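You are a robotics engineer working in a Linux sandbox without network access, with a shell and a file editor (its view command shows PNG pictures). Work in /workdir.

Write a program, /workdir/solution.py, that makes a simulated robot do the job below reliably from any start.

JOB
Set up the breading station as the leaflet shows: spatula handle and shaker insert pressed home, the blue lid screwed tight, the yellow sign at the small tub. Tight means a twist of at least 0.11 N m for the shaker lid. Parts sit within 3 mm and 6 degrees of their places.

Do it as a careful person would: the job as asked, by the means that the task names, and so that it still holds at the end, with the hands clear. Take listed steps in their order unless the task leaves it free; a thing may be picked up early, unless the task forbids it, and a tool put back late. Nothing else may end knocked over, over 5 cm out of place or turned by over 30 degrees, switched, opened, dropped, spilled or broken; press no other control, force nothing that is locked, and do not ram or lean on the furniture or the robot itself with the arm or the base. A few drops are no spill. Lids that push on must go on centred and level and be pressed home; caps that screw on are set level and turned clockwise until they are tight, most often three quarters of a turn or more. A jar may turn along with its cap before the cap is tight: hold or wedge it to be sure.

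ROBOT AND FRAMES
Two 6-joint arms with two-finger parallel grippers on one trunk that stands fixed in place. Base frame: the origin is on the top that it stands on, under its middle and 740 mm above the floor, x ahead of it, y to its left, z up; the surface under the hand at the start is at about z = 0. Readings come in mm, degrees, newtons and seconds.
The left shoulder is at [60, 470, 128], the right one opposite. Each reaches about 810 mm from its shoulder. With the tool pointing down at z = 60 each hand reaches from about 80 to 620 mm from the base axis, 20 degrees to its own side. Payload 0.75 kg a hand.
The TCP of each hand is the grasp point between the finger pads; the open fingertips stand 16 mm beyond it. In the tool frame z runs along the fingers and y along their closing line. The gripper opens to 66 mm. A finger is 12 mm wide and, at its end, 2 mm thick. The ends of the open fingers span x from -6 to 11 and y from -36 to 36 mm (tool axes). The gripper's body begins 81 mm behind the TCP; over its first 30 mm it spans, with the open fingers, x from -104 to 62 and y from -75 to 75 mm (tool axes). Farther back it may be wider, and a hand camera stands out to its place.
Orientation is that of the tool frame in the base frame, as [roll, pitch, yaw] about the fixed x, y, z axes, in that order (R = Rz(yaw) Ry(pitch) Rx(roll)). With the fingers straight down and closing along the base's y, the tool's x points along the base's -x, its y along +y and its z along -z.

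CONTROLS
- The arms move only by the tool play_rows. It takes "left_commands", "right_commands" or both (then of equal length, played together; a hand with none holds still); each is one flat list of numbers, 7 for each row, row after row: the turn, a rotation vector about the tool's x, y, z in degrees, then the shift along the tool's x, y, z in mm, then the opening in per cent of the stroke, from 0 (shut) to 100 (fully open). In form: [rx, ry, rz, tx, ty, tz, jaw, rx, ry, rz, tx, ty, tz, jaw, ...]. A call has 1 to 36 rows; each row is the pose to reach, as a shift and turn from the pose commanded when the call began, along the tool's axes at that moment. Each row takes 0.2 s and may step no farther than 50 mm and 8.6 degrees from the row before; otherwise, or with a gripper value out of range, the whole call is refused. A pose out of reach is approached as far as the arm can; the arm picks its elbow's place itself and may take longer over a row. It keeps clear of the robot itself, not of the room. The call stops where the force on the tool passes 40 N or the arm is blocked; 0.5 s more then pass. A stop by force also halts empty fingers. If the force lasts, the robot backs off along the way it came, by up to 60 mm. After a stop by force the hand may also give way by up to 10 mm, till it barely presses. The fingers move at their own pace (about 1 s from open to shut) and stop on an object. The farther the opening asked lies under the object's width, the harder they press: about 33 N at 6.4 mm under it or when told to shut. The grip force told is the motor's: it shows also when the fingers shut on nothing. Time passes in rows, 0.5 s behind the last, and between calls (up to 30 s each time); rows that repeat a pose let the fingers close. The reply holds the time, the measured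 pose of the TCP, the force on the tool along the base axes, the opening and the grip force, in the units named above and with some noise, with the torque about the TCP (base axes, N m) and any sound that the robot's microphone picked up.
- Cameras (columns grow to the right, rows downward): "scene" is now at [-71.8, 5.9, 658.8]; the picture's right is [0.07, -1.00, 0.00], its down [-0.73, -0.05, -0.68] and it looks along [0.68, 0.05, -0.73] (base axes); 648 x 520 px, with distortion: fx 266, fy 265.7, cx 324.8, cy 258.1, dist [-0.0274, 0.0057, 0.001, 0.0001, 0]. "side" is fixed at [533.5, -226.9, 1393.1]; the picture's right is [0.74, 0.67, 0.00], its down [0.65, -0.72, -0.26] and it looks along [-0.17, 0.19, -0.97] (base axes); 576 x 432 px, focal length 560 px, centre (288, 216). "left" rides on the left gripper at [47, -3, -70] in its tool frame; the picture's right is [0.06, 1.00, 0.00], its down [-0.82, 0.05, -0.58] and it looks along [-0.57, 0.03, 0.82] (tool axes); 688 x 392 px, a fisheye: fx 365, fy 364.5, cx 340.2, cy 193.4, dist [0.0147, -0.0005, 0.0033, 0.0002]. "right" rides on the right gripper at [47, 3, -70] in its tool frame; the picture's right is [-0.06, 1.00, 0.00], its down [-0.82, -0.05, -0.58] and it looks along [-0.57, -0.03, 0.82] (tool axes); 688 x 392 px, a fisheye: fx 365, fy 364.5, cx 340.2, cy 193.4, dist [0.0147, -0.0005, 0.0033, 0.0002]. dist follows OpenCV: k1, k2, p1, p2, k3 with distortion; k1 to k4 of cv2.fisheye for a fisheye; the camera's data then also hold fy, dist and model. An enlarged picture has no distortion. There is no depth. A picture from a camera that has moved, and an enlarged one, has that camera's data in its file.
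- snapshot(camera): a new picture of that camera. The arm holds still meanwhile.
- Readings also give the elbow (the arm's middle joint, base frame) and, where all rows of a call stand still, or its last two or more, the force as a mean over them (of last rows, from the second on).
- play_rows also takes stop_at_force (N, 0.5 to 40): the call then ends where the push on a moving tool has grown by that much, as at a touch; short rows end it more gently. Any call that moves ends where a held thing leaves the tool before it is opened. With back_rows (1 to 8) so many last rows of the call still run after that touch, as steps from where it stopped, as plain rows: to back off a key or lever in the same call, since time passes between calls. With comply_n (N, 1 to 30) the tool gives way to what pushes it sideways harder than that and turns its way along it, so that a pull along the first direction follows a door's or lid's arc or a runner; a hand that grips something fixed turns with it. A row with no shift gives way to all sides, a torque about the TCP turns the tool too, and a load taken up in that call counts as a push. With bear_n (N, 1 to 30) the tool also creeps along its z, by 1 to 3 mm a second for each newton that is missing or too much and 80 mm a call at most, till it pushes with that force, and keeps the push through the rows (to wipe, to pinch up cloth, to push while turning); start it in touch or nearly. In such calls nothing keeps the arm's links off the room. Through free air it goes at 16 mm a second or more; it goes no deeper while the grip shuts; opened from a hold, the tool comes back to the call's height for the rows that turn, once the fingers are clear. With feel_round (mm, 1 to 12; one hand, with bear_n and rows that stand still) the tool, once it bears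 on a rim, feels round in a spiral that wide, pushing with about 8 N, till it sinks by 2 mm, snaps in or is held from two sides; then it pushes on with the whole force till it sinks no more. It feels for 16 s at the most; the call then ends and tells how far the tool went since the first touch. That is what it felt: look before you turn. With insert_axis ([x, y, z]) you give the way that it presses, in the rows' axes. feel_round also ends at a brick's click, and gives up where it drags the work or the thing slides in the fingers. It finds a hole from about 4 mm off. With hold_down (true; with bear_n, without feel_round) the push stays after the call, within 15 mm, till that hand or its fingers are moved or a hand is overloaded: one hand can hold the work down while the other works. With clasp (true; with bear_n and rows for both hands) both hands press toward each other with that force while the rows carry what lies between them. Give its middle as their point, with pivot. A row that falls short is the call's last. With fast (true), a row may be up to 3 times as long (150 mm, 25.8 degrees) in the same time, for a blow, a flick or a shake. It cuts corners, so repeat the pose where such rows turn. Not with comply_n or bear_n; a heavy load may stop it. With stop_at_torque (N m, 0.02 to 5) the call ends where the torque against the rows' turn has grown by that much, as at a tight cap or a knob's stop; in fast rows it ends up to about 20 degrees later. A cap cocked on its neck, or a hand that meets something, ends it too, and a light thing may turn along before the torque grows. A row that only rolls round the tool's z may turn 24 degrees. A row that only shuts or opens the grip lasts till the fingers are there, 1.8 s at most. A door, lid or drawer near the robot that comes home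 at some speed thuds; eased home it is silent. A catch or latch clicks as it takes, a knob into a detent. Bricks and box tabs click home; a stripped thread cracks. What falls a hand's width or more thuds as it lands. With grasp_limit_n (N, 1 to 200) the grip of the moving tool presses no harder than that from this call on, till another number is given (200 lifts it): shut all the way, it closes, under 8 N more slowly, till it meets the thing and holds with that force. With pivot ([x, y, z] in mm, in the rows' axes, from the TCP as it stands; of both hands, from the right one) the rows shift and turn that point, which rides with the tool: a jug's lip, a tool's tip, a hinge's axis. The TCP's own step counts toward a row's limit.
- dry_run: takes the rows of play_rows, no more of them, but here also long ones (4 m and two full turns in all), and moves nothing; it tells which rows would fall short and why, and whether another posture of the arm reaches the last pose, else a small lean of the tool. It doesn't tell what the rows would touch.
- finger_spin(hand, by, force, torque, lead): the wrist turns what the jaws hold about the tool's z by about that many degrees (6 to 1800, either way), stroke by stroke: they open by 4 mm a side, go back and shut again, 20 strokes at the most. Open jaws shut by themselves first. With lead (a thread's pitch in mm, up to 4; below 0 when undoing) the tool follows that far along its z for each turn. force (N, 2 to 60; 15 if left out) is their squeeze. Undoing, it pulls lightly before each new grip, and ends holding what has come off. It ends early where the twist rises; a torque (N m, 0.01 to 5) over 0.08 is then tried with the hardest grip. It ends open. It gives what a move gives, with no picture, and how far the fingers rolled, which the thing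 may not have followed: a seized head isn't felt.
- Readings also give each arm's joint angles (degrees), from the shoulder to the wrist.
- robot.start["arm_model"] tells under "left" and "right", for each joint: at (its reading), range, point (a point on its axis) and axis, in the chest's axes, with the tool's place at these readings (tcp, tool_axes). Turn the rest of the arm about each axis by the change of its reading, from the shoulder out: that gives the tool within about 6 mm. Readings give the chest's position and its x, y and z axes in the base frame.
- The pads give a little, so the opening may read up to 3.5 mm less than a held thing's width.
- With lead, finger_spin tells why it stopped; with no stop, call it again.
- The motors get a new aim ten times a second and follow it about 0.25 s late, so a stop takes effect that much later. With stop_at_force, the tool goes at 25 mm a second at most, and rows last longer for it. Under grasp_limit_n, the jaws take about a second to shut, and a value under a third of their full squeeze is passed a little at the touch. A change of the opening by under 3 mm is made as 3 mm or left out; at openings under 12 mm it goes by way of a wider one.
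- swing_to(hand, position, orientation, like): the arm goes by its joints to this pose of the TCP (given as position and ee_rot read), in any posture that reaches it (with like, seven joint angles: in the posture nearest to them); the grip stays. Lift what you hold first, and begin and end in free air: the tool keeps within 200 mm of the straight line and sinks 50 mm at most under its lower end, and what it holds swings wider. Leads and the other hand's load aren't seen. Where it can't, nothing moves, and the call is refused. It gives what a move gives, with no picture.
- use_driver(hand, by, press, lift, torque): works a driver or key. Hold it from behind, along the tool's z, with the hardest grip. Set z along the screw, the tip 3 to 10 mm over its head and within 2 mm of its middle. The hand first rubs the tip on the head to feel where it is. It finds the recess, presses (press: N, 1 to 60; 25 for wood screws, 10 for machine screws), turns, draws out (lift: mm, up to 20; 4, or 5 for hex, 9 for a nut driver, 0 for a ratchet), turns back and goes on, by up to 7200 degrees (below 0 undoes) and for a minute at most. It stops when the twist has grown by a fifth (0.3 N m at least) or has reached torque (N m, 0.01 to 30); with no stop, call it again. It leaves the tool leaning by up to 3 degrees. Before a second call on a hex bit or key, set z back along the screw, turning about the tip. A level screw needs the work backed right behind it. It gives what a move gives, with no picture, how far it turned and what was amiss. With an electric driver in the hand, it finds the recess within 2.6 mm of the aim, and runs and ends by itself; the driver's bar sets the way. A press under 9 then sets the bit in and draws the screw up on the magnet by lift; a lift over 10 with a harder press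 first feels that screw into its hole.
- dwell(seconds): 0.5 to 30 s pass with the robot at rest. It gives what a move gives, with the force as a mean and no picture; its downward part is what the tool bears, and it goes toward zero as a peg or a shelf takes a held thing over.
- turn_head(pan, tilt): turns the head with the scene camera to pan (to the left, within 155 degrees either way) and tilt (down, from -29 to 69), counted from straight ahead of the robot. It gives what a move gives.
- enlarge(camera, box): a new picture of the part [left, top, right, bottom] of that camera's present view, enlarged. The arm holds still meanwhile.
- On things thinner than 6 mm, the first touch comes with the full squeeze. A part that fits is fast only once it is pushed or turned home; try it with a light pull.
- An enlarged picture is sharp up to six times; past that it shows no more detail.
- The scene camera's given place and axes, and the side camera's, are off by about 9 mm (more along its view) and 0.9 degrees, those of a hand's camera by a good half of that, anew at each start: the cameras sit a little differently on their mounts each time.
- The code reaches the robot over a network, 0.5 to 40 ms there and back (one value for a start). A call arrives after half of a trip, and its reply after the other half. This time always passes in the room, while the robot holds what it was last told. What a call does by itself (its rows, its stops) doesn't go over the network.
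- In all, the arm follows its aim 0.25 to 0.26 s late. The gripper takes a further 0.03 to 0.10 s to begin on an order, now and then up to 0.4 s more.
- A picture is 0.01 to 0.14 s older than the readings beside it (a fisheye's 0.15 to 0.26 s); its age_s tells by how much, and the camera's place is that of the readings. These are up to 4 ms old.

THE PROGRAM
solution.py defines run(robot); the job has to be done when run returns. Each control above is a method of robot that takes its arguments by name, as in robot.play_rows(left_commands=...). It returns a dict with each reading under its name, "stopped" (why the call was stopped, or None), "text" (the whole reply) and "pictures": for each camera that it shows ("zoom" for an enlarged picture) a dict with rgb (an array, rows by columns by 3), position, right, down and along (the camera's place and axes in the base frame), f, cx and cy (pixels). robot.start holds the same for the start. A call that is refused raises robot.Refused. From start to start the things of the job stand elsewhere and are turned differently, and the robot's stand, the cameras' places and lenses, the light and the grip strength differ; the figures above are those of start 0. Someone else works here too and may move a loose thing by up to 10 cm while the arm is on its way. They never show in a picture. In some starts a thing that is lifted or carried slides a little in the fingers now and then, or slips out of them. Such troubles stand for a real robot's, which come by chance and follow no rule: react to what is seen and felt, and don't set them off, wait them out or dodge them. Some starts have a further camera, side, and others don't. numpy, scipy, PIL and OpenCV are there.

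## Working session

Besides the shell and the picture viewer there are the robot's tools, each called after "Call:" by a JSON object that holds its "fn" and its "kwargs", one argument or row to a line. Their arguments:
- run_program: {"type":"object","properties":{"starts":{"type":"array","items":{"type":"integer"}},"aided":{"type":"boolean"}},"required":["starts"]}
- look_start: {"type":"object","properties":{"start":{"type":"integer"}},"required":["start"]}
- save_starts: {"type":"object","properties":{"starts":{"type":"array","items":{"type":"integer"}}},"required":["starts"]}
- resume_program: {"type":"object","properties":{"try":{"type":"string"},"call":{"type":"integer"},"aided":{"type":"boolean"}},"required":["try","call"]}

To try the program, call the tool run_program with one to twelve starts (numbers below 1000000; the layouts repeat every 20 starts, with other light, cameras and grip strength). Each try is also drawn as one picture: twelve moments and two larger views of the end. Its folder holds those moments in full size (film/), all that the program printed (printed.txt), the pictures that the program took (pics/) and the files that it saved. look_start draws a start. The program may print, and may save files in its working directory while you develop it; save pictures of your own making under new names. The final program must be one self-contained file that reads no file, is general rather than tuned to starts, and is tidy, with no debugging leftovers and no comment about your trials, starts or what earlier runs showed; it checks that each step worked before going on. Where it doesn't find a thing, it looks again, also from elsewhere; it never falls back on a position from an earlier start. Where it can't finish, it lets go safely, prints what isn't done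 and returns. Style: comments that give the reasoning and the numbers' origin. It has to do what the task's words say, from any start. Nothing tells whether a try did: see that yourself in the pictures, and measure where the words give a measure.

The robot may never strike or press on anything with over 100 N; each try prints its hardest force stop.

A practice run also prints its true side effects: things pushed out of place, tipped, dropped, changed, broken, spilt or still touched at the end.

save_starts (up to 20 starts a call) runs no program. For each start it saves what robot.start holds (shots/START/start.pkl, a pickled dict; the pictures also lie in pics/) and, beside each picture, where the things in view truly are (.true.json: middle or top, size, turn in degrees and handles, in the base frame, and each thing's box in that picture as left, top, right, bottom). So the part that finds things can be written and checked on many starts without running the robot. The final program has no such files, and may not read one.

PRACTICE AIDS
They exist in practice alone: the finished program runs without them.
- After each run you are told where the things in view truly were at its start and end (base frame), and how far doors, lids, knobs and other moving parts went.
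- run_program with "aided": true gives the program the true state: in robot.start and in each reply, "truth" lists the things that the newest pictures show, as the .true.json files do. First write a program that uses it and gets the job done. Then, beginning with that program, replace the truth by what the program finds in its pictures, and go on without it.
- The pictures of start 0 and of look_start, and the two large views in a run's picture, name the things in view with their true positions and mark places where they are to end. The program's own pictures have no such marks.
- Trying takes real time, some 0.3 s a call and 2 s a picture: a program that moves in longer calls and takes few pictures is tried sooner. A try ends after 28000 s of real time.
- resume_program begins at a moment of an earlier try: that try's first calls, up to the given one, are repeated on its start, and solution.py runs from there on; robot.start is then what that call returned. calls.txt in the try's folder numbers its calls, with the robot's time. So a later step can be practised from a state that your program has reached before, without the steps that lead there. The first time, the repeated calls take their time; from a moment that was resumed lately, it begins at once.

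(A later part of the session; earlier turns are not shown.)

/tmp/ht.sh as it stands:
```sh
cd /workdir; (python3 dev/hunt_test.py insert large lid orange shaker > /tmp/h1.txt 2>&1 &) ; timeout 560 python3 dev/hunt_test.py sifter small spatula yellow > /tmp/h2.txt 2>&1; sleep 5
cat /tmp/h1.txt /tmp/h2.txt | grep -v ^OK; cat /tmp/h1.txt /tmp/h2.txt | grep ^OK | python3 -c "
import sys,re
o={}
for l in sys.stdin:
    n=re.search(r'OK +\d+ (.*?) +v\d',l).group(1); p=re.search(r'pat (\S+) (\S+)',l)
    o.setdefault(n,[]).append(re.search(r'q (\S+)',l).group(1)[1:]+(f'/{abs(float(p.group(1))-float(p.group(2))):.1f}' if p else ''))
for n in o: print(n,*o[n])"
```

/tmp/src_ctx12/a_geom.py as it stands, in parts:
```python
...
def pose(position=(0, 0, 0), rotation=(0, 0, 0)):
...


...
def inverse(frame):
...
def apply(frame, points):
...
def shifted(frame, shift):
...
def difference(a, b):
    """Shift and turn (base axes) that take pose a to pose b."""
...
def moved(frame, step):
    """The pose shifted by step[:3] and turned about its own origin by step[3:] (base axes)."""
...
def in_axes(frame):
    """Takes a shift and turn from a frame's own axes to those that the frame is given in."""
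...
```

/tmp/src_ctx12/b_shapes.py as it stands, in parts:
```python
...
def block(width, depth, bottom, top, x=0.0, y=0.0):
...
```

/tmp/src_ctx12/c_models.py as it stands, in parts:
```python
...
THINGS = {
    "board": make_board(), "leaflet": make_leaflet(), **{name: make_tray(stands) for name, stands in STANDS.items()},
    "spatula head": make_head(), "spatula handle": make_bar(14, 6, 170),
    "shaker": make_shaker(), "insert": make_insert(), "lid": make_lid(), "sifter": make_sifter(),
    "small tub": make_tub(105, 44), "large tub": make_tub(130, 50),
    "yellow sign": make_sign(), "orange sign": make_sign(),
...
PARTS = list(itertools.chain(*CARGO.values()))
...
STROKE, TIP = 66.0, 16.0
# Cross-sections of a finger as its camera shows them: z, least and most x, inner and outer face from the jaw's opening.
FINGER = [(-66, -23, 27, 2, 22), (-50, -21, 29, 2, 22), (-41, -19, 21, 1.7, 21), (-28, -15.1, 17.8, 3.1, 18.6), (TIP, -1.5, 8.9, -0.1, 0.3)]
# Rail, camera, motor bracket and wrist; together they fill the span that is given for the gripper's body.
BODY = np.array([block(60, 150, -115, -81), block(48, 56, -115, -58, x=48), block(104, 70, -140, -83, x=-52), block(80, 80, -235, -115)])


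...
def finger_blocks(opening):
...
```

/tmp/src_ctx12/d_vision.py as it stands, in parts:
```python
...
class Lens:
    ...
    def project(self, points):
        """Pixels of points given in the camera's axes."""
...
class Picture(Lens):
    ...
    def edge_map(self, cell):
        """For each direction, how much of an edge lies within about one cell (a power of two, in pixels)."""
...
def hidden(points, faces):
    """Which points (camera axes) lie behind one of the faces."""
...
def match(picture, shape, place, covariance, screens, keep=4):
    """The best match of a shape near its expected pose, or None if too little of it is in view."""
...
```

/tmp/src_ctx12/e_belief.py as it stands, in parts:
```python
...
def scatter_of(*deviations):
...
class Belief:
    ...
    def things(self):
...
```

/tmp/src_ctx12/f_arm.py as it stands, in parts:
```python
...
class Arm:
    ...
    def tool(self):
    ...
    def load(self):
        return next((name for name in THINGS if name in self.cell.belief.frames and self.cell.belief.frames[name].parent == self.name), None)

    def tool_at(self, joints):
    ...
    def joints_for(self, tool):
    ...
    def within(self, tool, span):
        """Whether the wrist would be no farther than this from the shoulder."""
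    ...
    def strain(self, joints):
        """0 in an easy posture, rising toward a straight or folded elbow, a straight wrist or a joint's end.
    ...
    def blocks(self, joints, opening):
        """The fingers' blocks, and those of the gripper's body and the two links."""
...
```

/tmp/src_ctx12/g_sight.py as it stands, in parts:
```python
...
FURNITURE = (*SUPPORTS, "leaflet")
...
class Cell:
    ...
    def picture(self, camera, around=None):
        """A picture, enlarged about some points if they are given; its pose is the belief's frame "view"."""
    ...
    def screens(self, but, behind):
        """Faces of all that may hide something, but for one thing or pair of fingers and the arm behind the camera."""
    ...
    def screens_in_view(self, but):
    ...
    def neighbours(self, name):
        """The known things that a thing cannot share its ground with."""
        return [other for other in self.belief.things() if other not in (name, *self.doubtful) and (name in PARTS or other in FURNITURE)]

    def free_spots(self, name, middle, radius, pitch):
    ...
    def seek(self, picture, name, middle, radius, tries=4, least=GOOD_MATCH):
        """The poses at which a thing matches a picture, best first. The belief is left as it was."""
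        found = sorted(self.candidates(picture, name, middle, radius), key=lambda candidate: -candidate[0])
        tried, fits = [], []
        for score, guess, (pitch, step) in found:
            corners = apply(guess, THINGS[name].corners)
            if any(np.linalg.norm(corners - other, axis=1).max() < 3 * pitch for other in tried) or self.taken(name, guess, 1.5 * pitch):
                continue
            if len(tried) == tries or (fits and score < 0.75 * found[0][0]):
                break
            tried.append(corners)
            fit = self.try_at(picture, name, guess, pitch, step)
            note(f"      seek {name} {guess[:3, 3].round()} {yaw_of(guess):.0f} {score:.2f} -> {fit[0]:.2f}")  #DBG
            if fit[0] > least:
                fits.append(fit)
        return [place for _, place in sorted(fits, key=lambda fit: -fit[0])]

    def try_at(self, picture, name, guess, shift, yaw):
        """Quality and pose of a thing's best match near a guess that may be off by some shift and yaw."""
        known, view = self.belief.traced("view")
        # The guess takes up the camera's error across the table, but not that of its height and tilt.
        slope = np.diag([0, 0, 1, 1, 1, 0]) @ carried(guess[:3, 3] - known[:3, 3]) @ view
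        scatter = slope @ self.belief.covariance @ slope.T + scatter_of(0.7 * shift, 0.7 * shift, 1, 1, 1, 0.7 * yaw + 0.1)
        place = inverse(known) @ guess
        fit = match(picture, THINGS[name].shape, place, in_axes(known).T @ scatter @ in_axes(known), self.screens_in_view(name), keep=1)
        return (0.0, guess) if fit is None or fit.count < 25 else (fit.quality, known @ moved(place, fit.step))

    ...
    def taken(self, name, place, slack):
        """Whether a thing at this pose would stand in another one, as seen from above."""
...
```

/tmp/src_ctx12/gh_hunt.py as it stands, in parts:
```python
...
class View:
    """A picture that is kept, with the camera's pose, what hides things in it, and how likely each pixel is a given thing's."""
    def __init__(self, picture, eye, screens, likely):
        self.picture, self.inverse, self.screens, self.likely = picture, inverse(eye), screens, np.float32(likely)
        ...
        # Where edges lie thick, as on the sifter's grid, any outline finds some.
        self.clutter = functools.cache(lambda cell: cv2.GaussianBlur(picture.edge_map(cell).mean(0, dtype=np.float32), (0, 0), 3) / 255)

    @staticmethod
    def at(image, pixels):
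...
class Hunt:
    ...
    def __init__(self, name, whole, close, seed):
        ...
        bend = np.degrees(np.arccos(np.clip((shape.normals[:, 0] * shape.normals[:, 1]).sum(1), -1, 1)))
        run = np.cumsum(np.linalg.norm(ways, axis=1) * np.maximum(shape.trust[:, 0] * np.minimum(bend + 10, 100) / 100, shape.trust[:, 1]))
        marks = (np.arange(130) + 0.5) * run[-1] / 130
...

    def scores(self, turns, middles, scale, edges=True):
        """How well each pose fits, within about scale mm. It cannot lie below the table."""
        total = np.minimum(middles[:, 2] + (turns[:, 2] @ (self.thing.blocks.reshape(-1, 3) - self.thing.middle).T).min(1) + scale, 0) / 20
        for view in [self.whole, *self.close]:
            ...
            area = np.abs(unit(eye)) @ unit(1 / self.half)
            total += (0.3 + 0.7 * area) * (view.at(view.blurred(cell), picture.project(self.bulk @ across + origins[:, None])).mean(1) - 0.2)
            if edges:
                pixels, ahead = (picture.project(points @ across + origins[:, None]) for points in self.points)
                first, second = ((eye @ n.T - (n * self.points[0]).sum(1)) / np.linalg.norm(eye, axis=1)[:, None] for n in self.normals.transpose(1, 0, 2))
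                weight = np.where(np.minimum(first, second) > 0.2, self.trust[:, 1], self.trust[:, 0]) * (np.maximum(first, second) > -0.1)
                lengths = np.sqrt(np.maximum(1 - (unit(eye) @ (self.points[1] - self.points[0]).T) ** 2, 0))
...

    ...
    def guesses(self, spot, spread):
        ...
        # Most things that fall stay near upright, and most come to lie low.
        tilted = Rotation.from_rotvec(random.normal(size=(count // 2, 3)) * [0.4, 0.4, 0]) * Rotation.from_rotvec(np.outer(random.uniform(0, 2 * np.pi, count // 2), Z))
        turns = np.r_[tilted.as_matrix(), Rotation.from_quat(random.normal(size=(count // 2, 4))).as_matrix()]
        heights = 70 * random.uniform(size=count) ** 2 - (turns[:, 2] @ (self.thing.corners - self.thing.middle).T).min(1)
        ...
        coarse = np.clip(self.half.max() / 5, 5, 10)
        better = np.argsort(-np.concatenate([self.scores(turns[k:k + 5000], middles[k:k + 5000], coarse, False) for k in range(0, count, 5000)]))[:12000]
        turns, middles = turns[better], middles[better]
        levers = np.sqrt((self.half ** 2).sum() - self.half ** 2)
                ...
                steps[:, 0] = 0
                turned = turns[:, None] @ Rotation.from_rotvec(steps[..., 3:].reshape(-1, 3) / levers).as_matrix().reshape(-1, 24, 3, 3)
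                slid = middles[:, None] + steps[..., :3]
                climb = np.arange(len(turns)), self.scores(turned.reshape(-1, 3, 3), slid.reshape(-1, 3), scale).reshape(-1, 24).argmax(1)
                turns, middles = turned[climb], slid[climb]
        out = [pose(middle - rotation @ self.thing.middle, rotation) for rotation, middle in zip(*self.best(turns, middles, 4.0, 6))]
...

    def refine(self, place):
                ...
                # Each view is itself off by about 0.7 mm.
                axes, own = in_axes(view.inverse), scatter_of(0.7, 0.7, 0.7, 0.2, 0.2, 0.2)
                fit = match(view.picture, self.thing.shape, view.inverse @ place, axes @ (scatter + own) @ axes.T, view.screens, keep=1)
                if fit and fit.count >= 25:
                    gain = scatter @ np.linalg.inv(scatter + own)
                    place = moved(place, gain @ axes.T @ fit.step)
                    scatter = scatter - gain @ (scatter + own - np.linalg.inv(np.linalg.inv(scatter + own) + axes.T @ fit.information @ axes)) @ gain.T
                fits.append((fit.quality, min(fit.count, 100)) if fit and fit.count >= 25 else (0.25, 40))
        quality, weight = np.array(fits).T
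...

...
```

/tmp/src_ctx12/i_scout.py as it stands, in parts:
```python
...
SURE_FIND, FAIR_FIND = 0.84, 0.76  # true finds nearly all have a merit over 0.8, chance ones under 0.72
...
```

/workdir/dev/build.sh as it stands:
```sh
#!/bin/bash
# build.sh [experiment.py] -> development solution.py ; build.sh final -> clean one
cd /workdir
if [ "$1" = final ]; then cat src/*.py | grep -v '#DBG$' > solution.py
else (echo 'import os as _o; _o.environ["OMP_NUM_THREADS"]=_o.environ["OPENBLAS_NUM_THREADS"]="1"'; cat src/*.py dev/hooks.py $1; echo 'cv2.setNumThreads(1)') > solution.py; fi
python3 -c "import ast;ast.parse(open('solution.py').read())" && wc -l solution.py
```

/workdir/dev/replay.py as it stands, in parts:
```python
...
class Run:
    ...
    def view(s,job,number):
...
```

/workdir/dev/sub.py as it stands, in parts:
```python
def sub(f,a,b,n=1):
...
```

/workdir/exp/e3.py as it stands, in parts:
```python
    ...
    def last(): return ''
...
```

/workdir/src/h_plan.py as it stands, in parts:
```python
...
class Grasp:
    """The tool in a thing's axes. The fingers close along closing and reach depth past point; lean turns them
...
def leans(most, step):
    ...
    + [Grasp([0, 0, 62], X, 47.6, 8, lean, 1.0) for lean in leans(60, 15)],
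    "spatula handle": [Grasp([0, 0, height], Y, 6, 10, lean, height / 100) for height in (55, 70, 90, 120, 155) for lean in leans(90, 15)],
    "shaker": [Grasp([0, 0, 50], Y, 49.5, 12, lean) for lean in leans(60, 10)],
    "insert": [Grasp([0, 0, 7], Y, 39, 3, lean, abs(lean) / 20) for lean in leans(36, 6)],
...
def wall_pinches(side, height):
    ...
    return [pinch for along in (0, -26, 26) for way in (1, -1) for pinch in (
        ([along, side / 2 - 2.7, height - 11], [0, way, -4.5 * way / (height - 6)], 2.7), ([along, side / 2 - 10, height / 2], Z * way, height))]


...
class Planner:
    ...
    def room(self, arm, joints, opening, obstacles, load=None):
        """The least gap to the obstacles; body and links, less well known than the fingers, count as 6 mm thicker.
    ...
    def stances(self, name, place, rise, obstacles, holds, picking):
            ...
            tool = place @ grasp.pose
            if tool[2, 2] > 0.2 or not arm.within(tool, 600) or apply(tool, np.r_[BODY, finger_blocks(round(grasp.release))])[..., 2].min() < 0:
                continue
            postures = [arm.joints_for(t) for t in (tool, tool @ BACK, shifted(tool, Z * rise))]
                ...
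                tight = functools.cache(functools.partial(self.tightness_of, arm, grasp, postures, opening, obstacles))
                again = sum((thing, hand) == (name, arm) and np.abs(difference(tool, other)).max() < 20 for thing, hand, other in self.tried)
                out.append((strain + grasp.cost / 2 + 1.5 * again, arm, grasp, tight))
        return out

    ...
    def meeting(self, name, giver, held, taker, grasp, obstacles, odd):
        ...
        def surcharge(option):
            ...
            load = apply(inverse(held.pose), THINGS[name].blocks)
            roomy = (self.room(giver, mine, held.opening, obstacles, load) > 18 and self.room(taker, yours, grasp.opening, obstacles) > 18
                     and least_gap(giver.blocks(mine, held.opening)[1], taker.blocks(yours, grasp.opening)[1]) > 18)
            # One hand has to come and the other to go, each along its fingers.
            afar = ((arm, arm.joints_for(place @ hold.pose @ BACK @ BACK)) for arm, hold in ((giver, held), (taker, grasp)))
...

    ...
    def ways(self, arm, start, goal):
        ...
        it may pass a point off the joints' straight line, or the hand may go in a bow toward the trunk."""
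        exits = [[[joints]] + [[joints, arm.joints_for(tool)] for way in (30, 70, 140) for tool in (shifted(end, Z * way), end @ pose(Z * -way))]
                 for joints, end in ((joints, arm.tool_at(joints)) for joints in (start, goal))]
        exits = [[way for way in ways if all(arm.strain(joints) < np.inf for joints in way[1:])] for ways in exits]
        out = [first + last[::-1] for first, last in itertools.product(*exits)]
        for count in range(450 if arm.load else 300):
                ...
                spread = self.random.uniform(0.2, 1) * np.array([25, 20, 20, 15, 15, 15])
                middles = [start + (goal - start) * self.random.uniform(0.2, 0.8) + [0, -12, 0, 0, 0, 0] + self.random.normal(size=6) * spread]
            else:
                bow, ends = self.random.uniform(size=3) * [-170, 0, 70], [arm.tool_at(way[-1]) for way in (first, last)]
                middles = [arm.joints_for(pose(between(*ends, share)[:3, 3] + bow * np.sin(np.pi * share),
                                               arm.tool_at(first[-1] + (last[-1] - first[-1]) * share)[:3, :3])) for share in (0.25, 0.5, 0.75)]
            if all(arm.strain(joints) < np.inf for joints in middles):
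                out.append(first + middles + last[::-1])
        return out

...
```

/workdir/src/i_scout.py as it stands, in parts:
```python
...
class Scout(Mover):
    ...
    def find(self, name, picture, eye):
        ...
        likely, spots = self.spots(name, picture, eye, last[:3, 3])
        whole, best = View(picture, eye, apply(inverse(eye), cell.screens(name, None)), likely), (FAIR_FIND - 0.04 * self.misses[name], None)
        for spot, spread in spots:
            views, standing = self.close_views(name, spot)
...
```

```bash
cd /workdir && cat src/d_vision.py | grep -v '#DBG$' | sed -n 1,300p
```

```text
# ---------------------------------------------------------------------------------------------
# Vision: a shape's edges are laid over a picture and moved till they lie on the picture's edges.
# ---------------------------------------------------------------------------------------------

class Lens:
    def __init__(self, data):
        axes = np.c_[data["right"], data["down"], data["along"]]
        self.stated = pose(data["position"], Rotation.from_matrix(axes).as_matrix())
        self.focal = np.array([data["f"], data.get("fy", data["f"])])
        self.centre = np.array([data["cx"], data["cy"]]) - 0.5  # array indices count from a pixel's middle
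        self.model, self.dist = data.get("model"), data.get("dist")
        self.size = np.array(data["rgb"].shape[1::-1])

    def project(self, points):
        """Pixels of points given in the camera's axes."""
        x, y, z = points[..., 0], points[..., 1], points[..., 2]
        if self.model == "fisheye":
            radius = np.sqrt(x * x + y * y) + 1e-9
            angle = np.arctan2(radius, z)
            square = np.minimum(angle * angle, 2.0)
            k = [float(v) for v in self.dist]
            scale = angle * (1 + square * (k[0] + square * (k[1] + square * (k[2] + square * k[3])))) / radius
            x, y = x * scale, y * scale
        else:
            z = np.maximum(z, 1.0)
            x, y = x / z, y / z
            if self.model == "radial":
                k1, k2, p1, p2 = (float(v) for v in self.dist[:4])
                square = x * x + y * y
                scale = 1 + square * (k1 + square * k2)
                x, y = (x * scale + 2 * p1 * x * y + p2 * (square + 2 * x * x),
                        y * scale + 2 * p2 * x * y + p1 * (square + 2 * y * y))
        return np.stack([x * float(self.focal[0]) + float(self.centre[0]), y * float(self.focal[1]) + float(self.centre[1])], -1)

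    def inside(self, pixels, margin=3):
        return ((pixels >= margin) & (pixels <= self.size - 1 - margin)).all(-1)


class Picture(Lens):
    BINS = 8  # directions in which edges are told apart

    def __init__(self, data):
        super().__init__(data)
        # Logarithms make an edge equally strong in light and in shade; the offset keeps the grain of dark parts down.
        red, green, blue = cv2.split(np.log(cv2.GaussianBlur(data["rgb"].astype(np.float32), (0, 0), 0.9) + 25))
        self.colour = cv2.merge([(red + green + blue) / 3, 1.2 * (red - green), 1.2 * ((red + green) / 2 - blue)])
        self.slopes = [cv2.Sobel(self.colour, cv2.CV_32F, *order, scale=0.125) for order in ((1, 0), (0, 1))]
        self.grain = max(float(np.median(np.linalg.norm(self.slopes[0][::3, ::3], axis=2))), 0.002)
        self.maps = {}

    def likeness(self, strength):
        """0 to 1: how far a colour slope stands out of the grain."""
        return strength ** 2 / (strength ** 2 + (3 * self.grain + 0.004) ** 2)

    def edge_map(self, cell):
        """For each direction, how much of an edge lies within about one cell (a power of two, in pixels)."""
        if cell not in self.maps:
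            if cell == 1:
                dx, dy = self.slopes
                xx, xy, yy = (cv2.transform(a * b, np.ones((1, 3), np.float32)) for a, b in ((dx, dx), (dx, dy), (dy, dy)))
                layers = []
                for k in range(self.BINS):
                    angle = 2 * np.pi * k / self.BINS
                    lead = (xx - yy) * float(np.cos(angle)) + xy * float(2 * np.sin(angle))
                    aligned = np.maximum(lead, 0) / (xx + yy + 1e-9)
                    layers.append((self.likeness(np.sqrt(xx + yy)) * aligned ** 3 * 255).astype(np.uint8))
                peaks = np.array(layers)
            else:
                self.edge_map(cell // 2)
                finer = self.maps[cell // 2][0]
                finer = np.pad(finer, ((0, 0), (0, finer.shape[1] % 2), (0, finer.shape[2] % 2)))
                peaks = np.maximum(np.maximum(finer[:, ::2, ::2], finer[:, 1::2, ::2]),
                                   np.maximum(finer[:, ::2, 1::2], finer[:, 1::2, 1::2]))
            soft = np.array([cv2.GaussianBlur(layer, (3, 3), 0.7) for layer in peaks])
            # The border stands for all that lies outside the picture: neither for nor against a match.
            self.maps[cell] = peaks, np.pad(soft, ((0, 0), (1, 1), (1, 1)), constant_values=int(soft.mean()) + 25)
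        return self.maps[cell][1]

    def edginess(self, pixels, ways, cell):
        """0 to 1 for each pixel: whether an edge that runs its way lies within about one cell."""
        layers = self.edge_map(cell)
        _, rows, columns = layers.shape
        layer = np.rint(np.arctan2(ways[..., 0], -ways[..., 1]) * (self.BINS / np.pi)).astype(np.int32) % self.BINS
        column = np.clip((pixels[..., 0] + 0.5) / cell + 1, 0, columns - 1).astype(np.int32)
        row = np.clip((pixels[..., 1] + 0.5) / cell + 1, 0, rows - 1).astype(np.int32)
        return layers.take((layer * rows + row) * columns + column) / np.float32(255)

    def sample(self, image, pixels):
        pixels = pixels.astype(np.float32)
        return cv2.remap(image, pixels[..., 0], pixels[..., 1], cv2.INTER_LINEAR, borderMode=cv2.BORDER_REPLICATE)

    def tinted(self, tint):
        """0 to 1 for each pixel: how near it is to a colour. Shade and glare change a colour's strength most."""
        whiten = np.linalg.inv(root_of(np.diag([0.09, 0.13]) ** 2 + 0.05 * np.outer(tint, tint)))
        off = cv2.transform(self.colour, np.c_[np.zeros(2), whiten, -whiten @ tint])
        return np.exp(-0.5 * (off[..., 0] ** 2 + off[..., 1] ** 2))

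    def nearest_edges(self, pixels, normals, reach, faint):
        """For each pixel, the offset along its normal of the best edge within reach, and that edge's likeness.
        Faint edges are averaged over a longer stretch; with less grain left, a third of the contrast will do."""
        taps, gain = (range(-6, 7, 2), 3.0) if faint else (range(-2, 3, 2), 1.0)
        steps = np.arange(-np.ceil(reach) - 1, np.ceil(reach) + 1.1, 0.5)
        line = pixels[:, None] + steps[:, None] * normals[:, None]
        along = normals[:, None, ::-1] * [1, -1]
        dx, dy = (sum(self.sample(slope, line + k * along) for k in taps) * (gain / len(taps)) for slope in self.slopes)
        across = np.linalg.norm(dx * normals[:, None, :1] + dy * normals[:, None, 1:], axis=2)
        sideways = np.linalg.norm(dx * along[..., :1] + dy * along[..., 1:], axis=2)
        middle, before, after = across[:, 1:-1], across[:, :-2], across[:, 2:]
        peak = (middle >= before) & (middle > after) & (sideways[:, 1:-1] < 0.7 * middle)
        merit = peak * self.likeness(middle) * middle ** 0.4 * np.exp(-(steps[1:-1] / reach) ** 2 * 1.5)
        rows, best = np.arange(len(pixels)), merit.argmax(1)
        a, b, c = before[rows, best], middle[rows, best], after[rows, best]
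        offsets = steps[1:-1][best] + 0.25 * np.clip((c - a) / np.maximum(2 * b - a - c, 1e-9), -1, 1)
        return offsets, peak[rows, best] * self.likeness(b)


def hidden(points, faces):
    """Which points (camera axes) lie behind one of the faces."""
    rays = unit(points).astype(np.float32)
    normal = unit(np.cross(faces[:, 2] - faces[:, 0], faces[:, 3] - faces[:, 1]))
    height = np.einsum("ij,ij->i", normal, faces[:, 0])
    # Only faces turned to the camera and near the points' line of sight can matter.
    sight = unit(rays.mean(0))
    middles = unit(faces.mean(1))
    spans = np.arccos(np.clip(np.einsum("ijk,ik->ij", unit(faces), middles).min(1), -1, 1))
    near = np.arccos(np.clip(middles @ sight, -1, 1)) < spans + np.arccos(np.clip((rays @ sight).min(), -1, 1))
    keep = near & (height < 0)
    faces, normal, height = faces[keep], normal[keep].astype(np.float32), height[keep].astype(np.float32)
    # The point is brought 0.8 mm nearer, so that the faces it lies on do not hide it.
    behind = (points - 0.8 * rays).astype(np.float32) @ normal.T < height
    for k in range(4):
        behind &= rays @ np.cross(faces[:, k], faces[:, (k + 1) % 4]).T.astype(np.float32) <= 0
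    return behind.any(1)


class Outline:
    """Points on those edges of a shape that a camera sees; poses are the shape's in the camera's axes."""

    def __init__(self, picture, shape, place, screens, count=260, margin=3):
        self.picture = picture
        ends = apply(place, shape.edges)
        facing = np.einsum("ijk,ik->ij", shape.normals @ place[:3, :3].T, unit(ends.mean(1))) < 0
        trust = np.where(facing.all(1), shape.trust[:, 1], shape.trust[:, 0]) * facing.any(1)
        # Candidates lie evenly along the edges, about a millimetre apart; they are thinned out in the picture.
        length = np.linalg.norm(ends[:, 1] - ends[:, 0], axis=1) * (trust > 0)
        run = np.cumsum(length)
        marks = (np.arange(1200) + 0.5) * run[-1] / 1200
        edge = np.minimum(np.searchsorted(run, marks), len(run) - 1)
        share = 1 - (run[edge] - marks) / np.maximum(length[edge], 1e-9)
        way = shape.edges[edge, 1] - shape.edges[edge, 0]
        self.points, self.ways, self.trust = shape.edges[edge, 0] + way * share[:, None], unit(way), trust[edge]
        self.outward = unit(shape.normals[edge].sum(1))
        local = apply(place, self.points)
        pixels = picture.project(local)
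        extent = np.linalg.norm(picture.project(apply(place, self.points + self.ways * 0.1)) - pixels, axis=1) * run[-1] / 120
        extent *= picture.inside(pixels, margin) & (local[:, 2] > 15)
        self.keep(self.spread(extent, 2 * count))
        if len(self.points):
            faces = screens if shape.milky else np.concatenate([apply(place, shape.faces), screens])
            self.keep(np.flatnonzero(~hidden(apply(place, self.points), faces)))
        self.keep(self.spread(np.full(len(self.points), 3.0), count))

    @staticmethod
    def spread(extent, count):
        """Indices of at most count points, at least 3 pixels apart."""
        run = np.cumsum(extent)
        if not len(run) or run[-1] < 3:
            return np.zeros(0, int)
        return np.unique(np.searchsorted(run, np.arange(1.5, run[-1], max(3.0, run[-1] / count))))

    def keep(self, index):
        for name in ("points", "ways", "trust", "outward"):
            setattr(self, name, getattr(self, name)[index])

    def lay(self, place):
        """Pixels, their normals, and how far each moves along its normal per mm and degree of the shape."""
        local = apply(place, self.points)
        pixels = self.picture.project(local)
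        slope = np.stack([self.picture.project(local + axis * 0.01) - pixels for axis in np.eye(3)], -1) * 100
        way = unit(np.einsum("ijk,ik->ij", slope, self.ways @ place[:3, :3].T))
        normals = way[:, ::-1] * [1, -1]
        pull = np.einsum("ij,ijk->ik", normals, slope)
        return pixels, normals, np.c_[pull, np.radians(np.cross(local - place[:3, 3], pull))]

    def weigh(self, place, covariance):
        """Points that alone fix some way of moving, like those on a slot's short ends, count for more."""
        moves = self.lay(place)[2] @ root_of(covariance)
        leverage = np.einsum("ij,ji->i", moves, np.linalg.solve((moves.T * self.trust) @ moves / len(moves) + np.eye(6), moves.T))
        self.worth = self.trust * np.clip((leverage + 0.01) / (np.median(leverage) + 0.01), 0.5, 5.0) ** 0.8
        self.worth /= self.worth.sum()

    def scores(self, place, steps, cell):
        """How well the outline lies on the picture's edges after each of many steps."""
        both = (np.r_[self.points, self.points + self.ways] @ place[:3, :3].T).astype(np.float32)
        count, out = len(self.points), []
        for part in np.array_split(steps, len(steps) // 400 + 1):
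            turns = Rotation.from_rotvec(part[:, 3:], degrees=True).as_matrix().astype(np.float32)
            pixels = self.picture.project(both @ turns.transpose(0, 2, 1) + (place[:3, 3] + part[:, None, :3]).astype(np.float32))
            out.append(self.picture.edginess(pixels[:, :count], pixels[:, count:] - pixels[:, :count], cell) @ self.worth)
        return np.concatenate(out)

    def slid_scores(self, place, shifts, cell, every=1):
        """The same for shifts alone, which is quicker, and from every so many points."""
        local = apply(place, self.points[::every])
        pixels, ahead = (self.picture.project(points.astype(np.float32) + shifts[:, None].astype(np.float32))
                         for points in (local, local + self.ways[::every] @ place[:3, :3].T))
        return self.picture.edginess(pixels, ahead - pixels, cell) @ self.trust[::every] / self.trust[::every].sum()


def root_of(covariance):
    values, vectors = np.linalg.eigh(covariance)
    return vectors * np.sqrt(np.maximum(values, 1e-10))


def search(picture, shape, place, covariance, screens, keep, effort=6000):
    """Steps from the expected pose at which the shape may lie, best first.
    The ways in which the pose is uncertain are tried from coarse to fine."""
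    outline = Outline(picture, shape, place, screens, count=160, margin=-20)
    if len(outline.points) < 12:
        return []
    outline.weigh(place, covariance)
    root = root_of(covariance)
    moves = outline.lay(place)[2] @ root
    _, spread, axes = np.linalg.svd(moves / np.sqrt(len(moves)), full_matrices=False)
    spread = np.maximum(spread, 1e-3)  # pixels per standard deviation
    if spread[0] < 1.2:
        return [np.zeros(6)]
    root = root @ axes.T
    cell = 1
    while cell < 16 and np.prod(np.maximum(5 * spread / cell, 1)) > effort:
        cell *= 2
    random = np.random.default_rng(0)
    count = int(np.clip(1.5 * np.prod(np.maximum(5 * spread / cell, 1)), 150, 5 * effort))
    tries = random.uniform(-1, 1, (count, 6)) * np.where(spread > cell / 4, 3.0, 0.0)
    tries[0] = 0

    def best(tries, cell, number):
        score = outline.scores(place, tries @ root.T, cell) - 0.004 * (tries ** 2).sum(1)
        order, chosen = np.argsort(-score)[:600], []
        while len(order) and len(chosen) < number:
            chosen.append(order[0])
            order = order[np.linalg.norm((tries[order] - tries[order[0]]) * spread, axis=1) > cell + 0.5]
        return tries[chosen], score[chosen]

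    tries, score = best(tries, cell, 30)
    for cell in [c for c in (16, 8, 4, 2, 1) if c <= cell] + [1]:
        jitter = random.normal(size=(len(tries), 50, 6)) * np.minimum(0.6 * cell / spread, 0.8)
        jitter[:, 0] = 0
        tries, score = best((tries[:, None] + jitter).reshape(-1, 6), cell, 10 + cell)
    return [root @ t for t, s in zip(tries[:keep], score[:keep]) if s > score[0] - 0.12]


class Match:
    """A shape drawn onto a picture's edges from a first guess (Gauss-Newton, held by the prior)."""

    def __init__(self, picture, shape, place, covariance, screens, step):
        prior = np.linalg.inv(covariance + 1e-8 * np.eye(6))
        self.step, self.quality, self.merit, self.count = step, 0.0, -1.0, 0
        for reaches in ((4.0, 3.0), (2.5, 2.0, 2.0)):
            outline = Outline(picture, shape, moved(place, self.step), screens)
            if len(outline.points) < 12:
                return
            for reach in reaches:
                pixels, normals, moves = outline.lay(moved(place, self.step))
                offsets, likeness = picture.nearest_edges(pixels, normals, reach, shape.milky)
                # An edge is good to 0.4 pixel, the shapes to 0.15 mm; neighbours err alike, so all count as 40 at most.
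                scatter = np.hypot(0.4, 0.15 * np.linalg.norm(moves[:, :3], axis=1))
                # The shape may be 0.35 mm thicker or thinner along each axis, which must not pass for distance or turn.
                swell = 0.35 * (moves[:, :3] @ moved(place, self.step)[:3, :3]) * outline.outward
                left = offsets
                for _ in range(4):
                    agree = 1 / (1 + (left / np.maximum(scatter, reach / 3)) ** 2) ** 2
                    weight = outline.trust * likeness * agree / scatter ** 2 * min(0.4, 40 / len(moves))
                    swelling = np.linalg.solve((swell.T * weight) @ swell + np.eye(3), swell.T * weight)
                    weighed = moves.T * weight - (moves.T * weight) @ swell @ swelling
                    self.information, pull = weighed @ moves, weighed @ offsets
                    change = np.linalg.solve(self.information + prior, pull - prior @ self.step)
                    left = offsets - moves @ change
                    left = left - swell @ (swelling @ left)
                self.evidence = pull + self.information @ self.step
                self.step = self.step + change
        self.outline, self.offsets, self.weight = outline, left, weight
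        fits = likeness * np.exp(-0.5 * (self.offsets / (scatter + 0.5)) ** 2)
        self.count = len(moves)
        outline.weigh(place, covariance)
        # Faint edges are also found more readily by chance, by about a sixth.
        self.quality = float(fits @ outline.worth) * (0.85 if shape.milky else 1.0)
        self.surprise = float(self.step @ prior @ self.step)
        self.merit = self.quality - 0.004 * self.surprise


def match(picture, shape, place, covariance, screens, keep=4):
    """The best match of a shape near its expected pose, or None if too little of it is in view."""
    found = [Match(picture, shape, place, covariance, screens, step)
             for step in search(picture, shape, place, covariance, screens, keep)]
    best = max(found, key=lambda m: m.merit, default=None)
    return best if best is not None and best.merit > -1 else None
```

```bash
cd /workdir && python3 - <<'E'
exec(open('dev/sub.py').read())
f='src/c_models.py'
sub(f,'''FINGER = [(-66, -23, 27, 2, 22), (-50, -21, 29, 2, 22), (-41, -19, 21, 1.7, 21), (-28, -15.1, 17.8, 3.1, 18.6), (TIP, -1.5, 8.9, -0.1, 0.3)]''',
'''FINGER = [(-66, -23, 27, 2, 22), (-50, -21, 29, 2, 22), (-41, -19, 21, 1.7, 21), (-28, -15.1, 17.8, 3.1, 18.6),
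          (TIP, -1.5, 8.9, -0.1, 0.3)]''')
sub(f,'''BODY = np.array([block(60, 150, -115, -81), block(48, 56, -115, -58, x=48), block(104, 70, -140, -83, x=-52), block(80, 80, -235, -115)])''',
'''BODY = np.array([block(60, 150, -115, -81), block(48, 56, -115, -58, x=48), block(104, 70, -140, -83, x=-52),
                 block(80, 80, -235, -115)])''')
f='src/f_arm.py'
sub(f,'''        return next((name for name in THINGS if name in self.cell.belief.frames and self.cell.belief.frames[name].parent == self.name), None)''',
'''        frames = self.cell.belief.frames
        return next((name for name in THINGS if name in frames and frames[name].parent == self.name), None)''')
f='src/g_sight.py'
sub(f,'''        return [other for other in self.belief.things() if other not in (name, *self.doubtful) and (name in PARTS or other in FURNITURE)]''',
'''        return [other for other in self.belief.things()
                if other not in (name, *self.doubtful) and (name in PARTS or other in FURNITURE)]''')
sub(f,'''            if any(np.linalg.norm(corners - other, axis=1).max() < 3 * pitch for other in tried) or self.taken(name, guess, 1.5 * pitch):
''','''            again = any(np.linalg.norm(corners - other, axis=1).max() < 3 * pitch for other in tried)
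            if again or self.taken(name, guess, 1.5 * pitch):
''')
sub(f,'''        place = inverse(known) @ guess
        fit = match(picture, THINGS[name].shape, place, in_axes(known).T @ scatter @ in_axes(known), self.screens_in_view(name), keep=1)''',
'''        place, axes = inverse(known) @ guess, in_axes(known)
        fit = match(picture, THINGS[name].shape, place, axes.T @ scatter @ axes, self.screens_in_view(name), keep=1)''')
f='src/gh_hunt.py'
sub(f,'''        self.clutter = functools.cache(lambda cell: cv2.GaussianBlur(picture.edge_map(cell).mean(0, dtype=np.float32), (0, 0), 3) / 255)''',
'''        self.clutter = functools.cache(
            lambda cell: cv2.GaussianBlur(picture.edge_map(cell).mean(0, dtype=np.float32), (0, 0), 3) / 255)''')
sub(f,'''        run = np.cumsum(np.linalg.norm(ways, axis=1) * np.maximum(shape.trust[:, 0] * np.minimum(bend + 10, 100) / 100, shape.trust[:, 1]))''',
'''        density = np.maximum(shape.trust[:, 0] * np.minimum(bend + 10, 100) / 100, shape.trust[:, 1])
        run = np.cumsum(np.linalg.norm(ways, axis=1) * density)''')
sub(f,'''        total = np.minimum(middles[:, 2] + (turns[:, 2] @ (self.thing.blocks.reshape(-1, 3) - self.thing.middle).T).min(1) + scale, 0) / 20''',
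'''        lowest = middles[:, 2] + (turns[:, 2] @ (self.thing.blocks.reshape(-1, 3) - self.thing.middle).T).min(1)
        total = np.minimum(lowest + scale, 0) / 20''')
sub(f,'''            total += (0.3 + 0.7 * area) * (view.at(view.blurred(cell), picture.project(self.bulk @ across + origins[:, None])).mean(1) - 0.2)''',
'''            likely = view.at(view.blurred(cell), picture.project(self.bulk @ across + origins[:, None])).mean(1)
            total += (0.3 + 0.7 * area) * (likely - 0.2)''')
sub(f,'''                first, second = ((eye @ n.T - (n * self.points[0]).sum(1)) / np.linalg.norm(eye, axis=1)[:, None] for n in self.normals.transpose(1, 0, 2))
                weight = np.where(np.minimum(first, second) > 0.2, self.trust[:, 1], self.trust[:, 0]) * (np.maximum(first, second) > -0.1)''',
'''                # An edge is a crease if both its faces are turned to the camera, an outline if one is, and else hidden.
                facing = [(eye @ normals.T - (normals * self.points[0]).sum(1)) / np.linalg.norm(eye, axis=1)[:, None]
                          for normals in self.normals.transpose(1, 0, 2)]
                weight = np.where(np.minimum(*facing) > 0.2, self.trust[:, 1], self.trust[:, 0]) * (np.maximum(*facing) > -0.1)''')
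sub(f,'''        tilted = Rotation.from_rotvec(random.normal(size=(count // 2, 3)) * [0.4, 0.4, 0]) * Rotation.from_rotvec(np.outer(random.uniform(0, 2 * np.pi, count // 2), Z))
''','''        tilts = Rotation.from_rotvec(random.normal(size=(count // 2, 3)) * [0.4, 0.4, 0])
        tilted = tilts * Rotation.from_rotvec(np.outer(random.uniform(0, 2 * np.pi, count // 2), Z))
''')
sub(f,'''        better = np.argsort(-np.concatenate([self.scores(turns[k:k + 5000], middles[k:k + 5000], coarse, False) for k in range(0, count, 5000)]))[:12000]
''','''        by_colour = [self.scores(turns[k:k + 5000], middles[k:k + 5000], coarse, False) for k in range(0, count, 5000)]
        better = np.argsort(-np.concatenate(by_colour))[:12000]
''')
sub(f,'''                turned = turns[:, None] @ Rotation.from_rotvec(steps[..., 3:].reshape(-1, 3) / levers).as_matrix().reshape(-1, 24, 3, 3)
                slid = middles[:, None] + steps[..., :3]
                climb = np.arange(len(turns)), self.scores(turned.reshape(-1, 3, 3), slid.reshape(-1, 3), scale).reshape(-1, 24).argmax(1)
''','''                twists = Rotation.from_rotvec(steps[..., 3:].reshape(-1, 3) / levers).as_matrix().reshape(-1, 24, 3, 3)
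                turned, slid = turns[:, None] @ twists, middles[:, None] + steps[..., :3]
                scores = self.scores(turned.reshape(-1, 3, 3), slid.reshape(-1, 3), scale).reshape(-1, 24)
                climb = np.arange(len(turns)), scores.argmax(1)
''')
sub(f,'''                axes, own = in_axes(view.inverse), scatter_of(0.7, 0.7, 0.7, 0.2, 0.2, 0.2)
                fit = match(view.picture, self.thing.shape, view.inverse @ place, axes @ (scatter + own) @ axes.T, view.screens, keep=1)
                if fit and fit.count >= 25:
                    gain = scatter @ np.linalg.inv(scatter + own)
                    place = moved(place, gain @ axes.T @ fit.step)
                    scatter = scatter - gain @ (scatter + own - np.linalg.inv(np.linalg.inv(scatter + own) + axes.T @ fit.information @ axes)) @ gain.T
''','''                axes, before = in_axes(view.inverse), scatter + scatter_of(0.7, 0.7, 0.7, 0.2, 0.2, 0.2)
                fit = match(view.picture, self.thing.shape, view.inverse @ place, axes @ before @ axes.T, view.screens, keep=1)
                if fit and fit.count >= 25:
                    gain = scatter @ np.linalg.inv(before)
                    after = np.linalg.inv(np.linalg.inv(before) + axes.T @ fit.information @ axes)
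                    place, scatter = moved(place, gain @ axes.T @ fit.step), scatter - gain @ (before - after) @ gain.T
''')
f='src/h_plan.py'
sub(f,'''    "spatula handle": [Grasp([0, 0, height], Y, 6, 10, lean, height / 100) for height in (55, 70, 90, 120, 155) for lean in leans(90, 15)],''',
'''    "spatula handle": [Grasp([0, 0, height], Y, 6, 10, lean, height / 100)
                       for height in (55, 70, 90, 120, 155) for lean in leans(90, 15)],''')
sub(f,'''        ([along, side / 2 - 2.7, height - 11], [0, way, -4.5 * way / (height - 6)], 2.7), ([along, side / 2 - 10, height / 2], Z * way, height))]''',
'''        ([along, side / 2 - 2.7, height - 11], [0, way, -4.5 * way / (height - 6)], 2.7),
        ([along, side / 2 - 10, height / 2], Z * way, height))]''')
sub(f,'''            if tool[2, 2] > 0.2 or not arm.within(tool, 600) or apply(tool, np.r_[BODY, finger_blocks(round(grasp.release))])[..., 2].min() < 0:
''','''            if (tool[2, 2] > 0.2 or not arm.within(tool, 600)
                    or apply(tool, np.r_[BODY, finger_blocks(round(grasp.release))])[..., 2].min() < 0):
''')
sub(f,'''                again = sum((thing, hand) == (name, arm) and np.abs(difference(tool, other)).max() < 20 for thing, hand, other in self.tried)
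''','''                again = sum((thing, hand) == (name, arm) and np.abs(difference(tool, other)).max() < 20
                            for thing, hand, other in self.tried)
''')
sub(f,'''            roomy = (self.room(giver, mine, held.opening, obstacles, load) > 18 and self.room(taker, yours, grasp.opening, obstacles) > 18
''','''            roomy = (self.room(giver, mine, held.opening, obstacles, load) > 18
                     and self.room(taker, yours, grasp.opening, obstacles) > 18
''')
sub(f,'''        exits = [[[joints]] + [[joints, arm.joints_for(tool)] for way in (30, 70, 140) for tool in (shifted(end, Z * way), end @ pose(Z * -way))]
                 for joints, end in ((joints, arm.tool_at(joints)) for joints in (start, goal))]
        exits = [[way for way in ways if all(arm.strain(joints) < np.inf for joints in way[1:])] for ways in exits]
''','''        def exits_from(joints):
            end = arm.tool_at(joints)
            aside = [arm.joints_for(tool) for way in (30, 70, 140) for tool in (shifted(end, Z * way), end @ pose(Z * -way))]
            return [[joints]] + [[joints, station] for station in aside if arm.strain(station) < np.inf]

        exits = exits_from(start), exits_from(goal)
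''')
sub(f,'''                middles = [start + (goal - start) * self.random.uniform(0.2, 0.8) + [0, -12, 0, 0, 0, 0] + self.random.normal(size=6) * spread]
''','''                raised = start + (goal - start) * self.random.uniform(0.2, 0.8) + [0, -12, 0, 0, 0, 0]
                middles = [raised + self.random.normal(size=6) * spread]
''')
sub(f,'''                                               arm.tool_at(first[-1] + (last[-1] - first[-1]) * share)[:3, :3])) for share in (0.25, 0.5, 0.75)]
''','''                                               arm.tool_at(first[-1] + (last[-1] - first[-1]) * share)[:3, :3]))
                           for share in (0.25, 0.5, 0.75)]
''')
f='src/i_scout.py'
sub(f,'''        whole, best = View(picture, eye, apply(inverse(eye), cell.screens(name, None)), likely), (FAIR_FIND - 0.04 * self.misses[name], None)
''','''        whole = View(picture, eye, apply(inverse(eye), cell.screens(name, None)), likely)
        best = FAIR_FIND - 0.04 * self.misses[name], None
''')
E
dev/build.sh final; awk 'length>132 {print FILENAME":"FNR": "length": "$0}' src/*.py | grep -v '#DBG$'; cat dev/ht.sh
```

```text
2730 solution.py
src/f_arm.py:168: 134:         rates = self.model.jacobian(self.joints - self.linkage.zeros) @ np.linalg.solve(self.linkage.true.jacobian(self.joints), down)
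src/g_sight.py:166: 134:             grid = grid[~self.is_over(other, grid, half) | (self.is_over(other, grid, -half) & (name in PARTS and other in SUPPORTS))]
src/gh_hunt.py:36: 135:         points = shape.edges[edge, 1] - ways[edge] * ((run[edge] - marks) / np.diff(run, prepend=0)[edge])[:, None] - self.thing.middle
src/gh_hunt.py:37: 135:         self.points, self.normals, self.trust = np.float32([points, points + unit(ways[edge])]), shape.normals[edge], shape.trust[edge]
src/gh_hunt.py:104: 133:         out = [pose(middle - rotation @ self.thing.middle, rotation) for rotation, middle in zip(*self.best(turns, middles, 4.0, 6))]
src/h_plan.py:84: 134:     "spatula head": [([0, 0, z], X, 47.6) for z in (25, 42, 62)] + [([x, 0, z], Y, 10.9) for x in (0, -18, 18) for z in (25, 48, 69)],
src/h_plan.py:217: 135:                 picks, holds = [(0.0, holder, held, lambda: 0.0)], [(holder, held)] + [hold for hold in holds if hold[0] is not holder]
src/h_plan.py:288: 134:             free = [arm.within(place @ grasp.pose, 600) and arm.strain(joints) < 1.5 and self.room(arm, joints, STROKE, obstacles) > 8
src/h_plan.py:331: 133:         """The tool's pose for setting its load down on a free, level spot: upright if that can be, else with the fingers upright."""
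src/h_plan.py:345: 133:             if max(map(arm.strain, postures)) == np.inf or min(self.room(arm, joints, STROKE, obstacles) for joints in postures) < 0:
src/j_job.py:38: 134: HANDLE_TOPS = [Grasp([0, 0, height], Y, 6, 10, lean, (160 - height) / 20, play=36) for height in (160, 130) for lean in leans(90, 15)]
src/j_job.py:331: 135:         way = np.concatenate([apply(place, THINGS[name].blocks) + Z * rise for place, first in places for rise in range(first, 50, 6)])
src/j_job.py:392: 135:         """The head has a millimetre of play in its holder. So the spatula may lean by 3 degrees, with the handle's middle 5 mm off."""
src/j_job.py:407: 135:         for camera, around in (("scene", np.r_[self.cell.corners(name, 15), self.cell.corners("spatula head", 15)]), (arm.name, None)):
cd /workdir; python3 dev/hunt_test.py insert large lid orange shaker > /tmp/h1.txt 2>&1 & python3 dev/hunt_test.py sifter small spatula yellow > /tmp/h2.txt 2>&1; wait
cat /tmp/h1.txt /tmp/h2.txt | grep -v ^OK; cat /tmp/h1.txt /tmp/h2.txt | grep ^OK | python3 -c "
import sys,re
o={}
for l in sys.stdin:
    n=re.search(r'OK +\d+ (.*?) +v\d',l).group(1); p=re.search(r'pat (\S+) (\S+)',l); s=re.search(r'spot (\d)',l).group(1)
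    o.setdefault(n,[]).append(re.search(r'q (\S+)',l).group(1)[1:]+(f'/{float(p.group(1)):.1f},{float(p.group(2)):.1f}' if p else '')+('' if s=='0' else '#'+s))
for n in o: print(n,*o[n])"
```

```bash
cd /workdir && cp /tmp/h1.txt /tmp/h1_old.txt 2>/dev/null; cp /tmp/h2.txt /tmp/h2_old.txt 2>/dev/null; timeout 560 bash dev/ht.sh 2>&1 | cut -c1-200; grep -c ^OK /tmp/h1_old.txt /tmp/h2_old.txt /tmp/h1.txt /tmp/h2.txt
```

```text
BAD 12 insert          v2 spot 1/18/45 q 0.50 k0 off [  71 -169   -7] tilt 19/27 pat 0.00 0.00 8s
insert .27/1.6,0.0 .15/1.3,0.0 .17/1.5,0.0 .15/1.7,0.0 .24/2.1,0.0
large tub .92 .95 .85 .83 .87#2 .92 .93#1
lid .02/0.0,-0.4 .24/0.0,-0.2 .23/0.0,-0.1 .15/0.0,-0.2 .18/0.0,-0.2 .21/0.0,-0.3 .21/1.4,0.0 .24/0.0,-0.2
orange sign .07/0.0,-0.1 .14/0.1,-0.1 .20/0.0,0.0 .04/0.1,-0.3 .06/0.1,-0.2 .19/0.1,-0.3 .17/0.1,-0.3
shaker .96 .01 .88 .87 .92 .85 .88 .93
sifter .09#1 .98 .98 .88 .06 .97#1
small tub .90 .93 .95 .89 .96 .89 .96#1 .05
spatula handle .13 .19 .14 .18 .10 .23 .21
spatula head .12 .10 .05 .06 .83#1 .11 .05
yellow sign .20/0.1,-0.0 .24/0.1,-0.1 .12/0.1,-0.1 .15/0.1,-0.0 .21/0.1,-0.1 .17/0.1,-0.1 .22/0.1,-0.1
/tmp/h1_old.txt:35
/tmp/h2_old.txt:32
/tmp/h1.txt:35
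/tmp/h2.txt:35
```

```bash
cd /workdir && (python3 dev/sim.py 17 57 & python3 dev/sim.py 9 12; wait) | cut -c1-420
```

```text
9 39s rows 1533 a head [459,198]0.8 handle [475,179]1.5 insert 0.1 lid 2.1 ll tub 1.0 ge tub 0.5 sifter 0.7 w sign 0.0 e sign 0.0 []
17 58s rows 1635 a head [424,168]0.3 handle [483,185]1.2 insert 0.0 lid 1.2 ll tub 0.1 ge tub 0.1 sifter 0.0 w sign 3.4! e sign 0.0 []
57 58s rows 1635 a head [424,168]0.3 handle [483,185]1.2 insert 0.0 lid 1.2 ll tub 0.1 ge tub 0.0 sifter 0.0 w sign 4.0! e sign 0.0 []
12 78s rows 1659 a head [372,201][457,143]inf/3.7 handle [492,216][457,165]inf/4.3 insert 1.1 lid 5.2/inf ll tub 3.0 ge tub 0.0 sifter 0.0!! w sign 1.2 e sign 0.0 []
```

```bash
cd /workdir && dev/build.sh final && cp solution.py dev/final_032.py && rm -rf /tmp/src_ctx12b && cp -r src /tmp/src_ctx12b; df -h /workdir | tail -1; du -sh runs
```

```text
2730 solution.py
/dev/vda        252G   24G   59G  29% /
22G	runs
```

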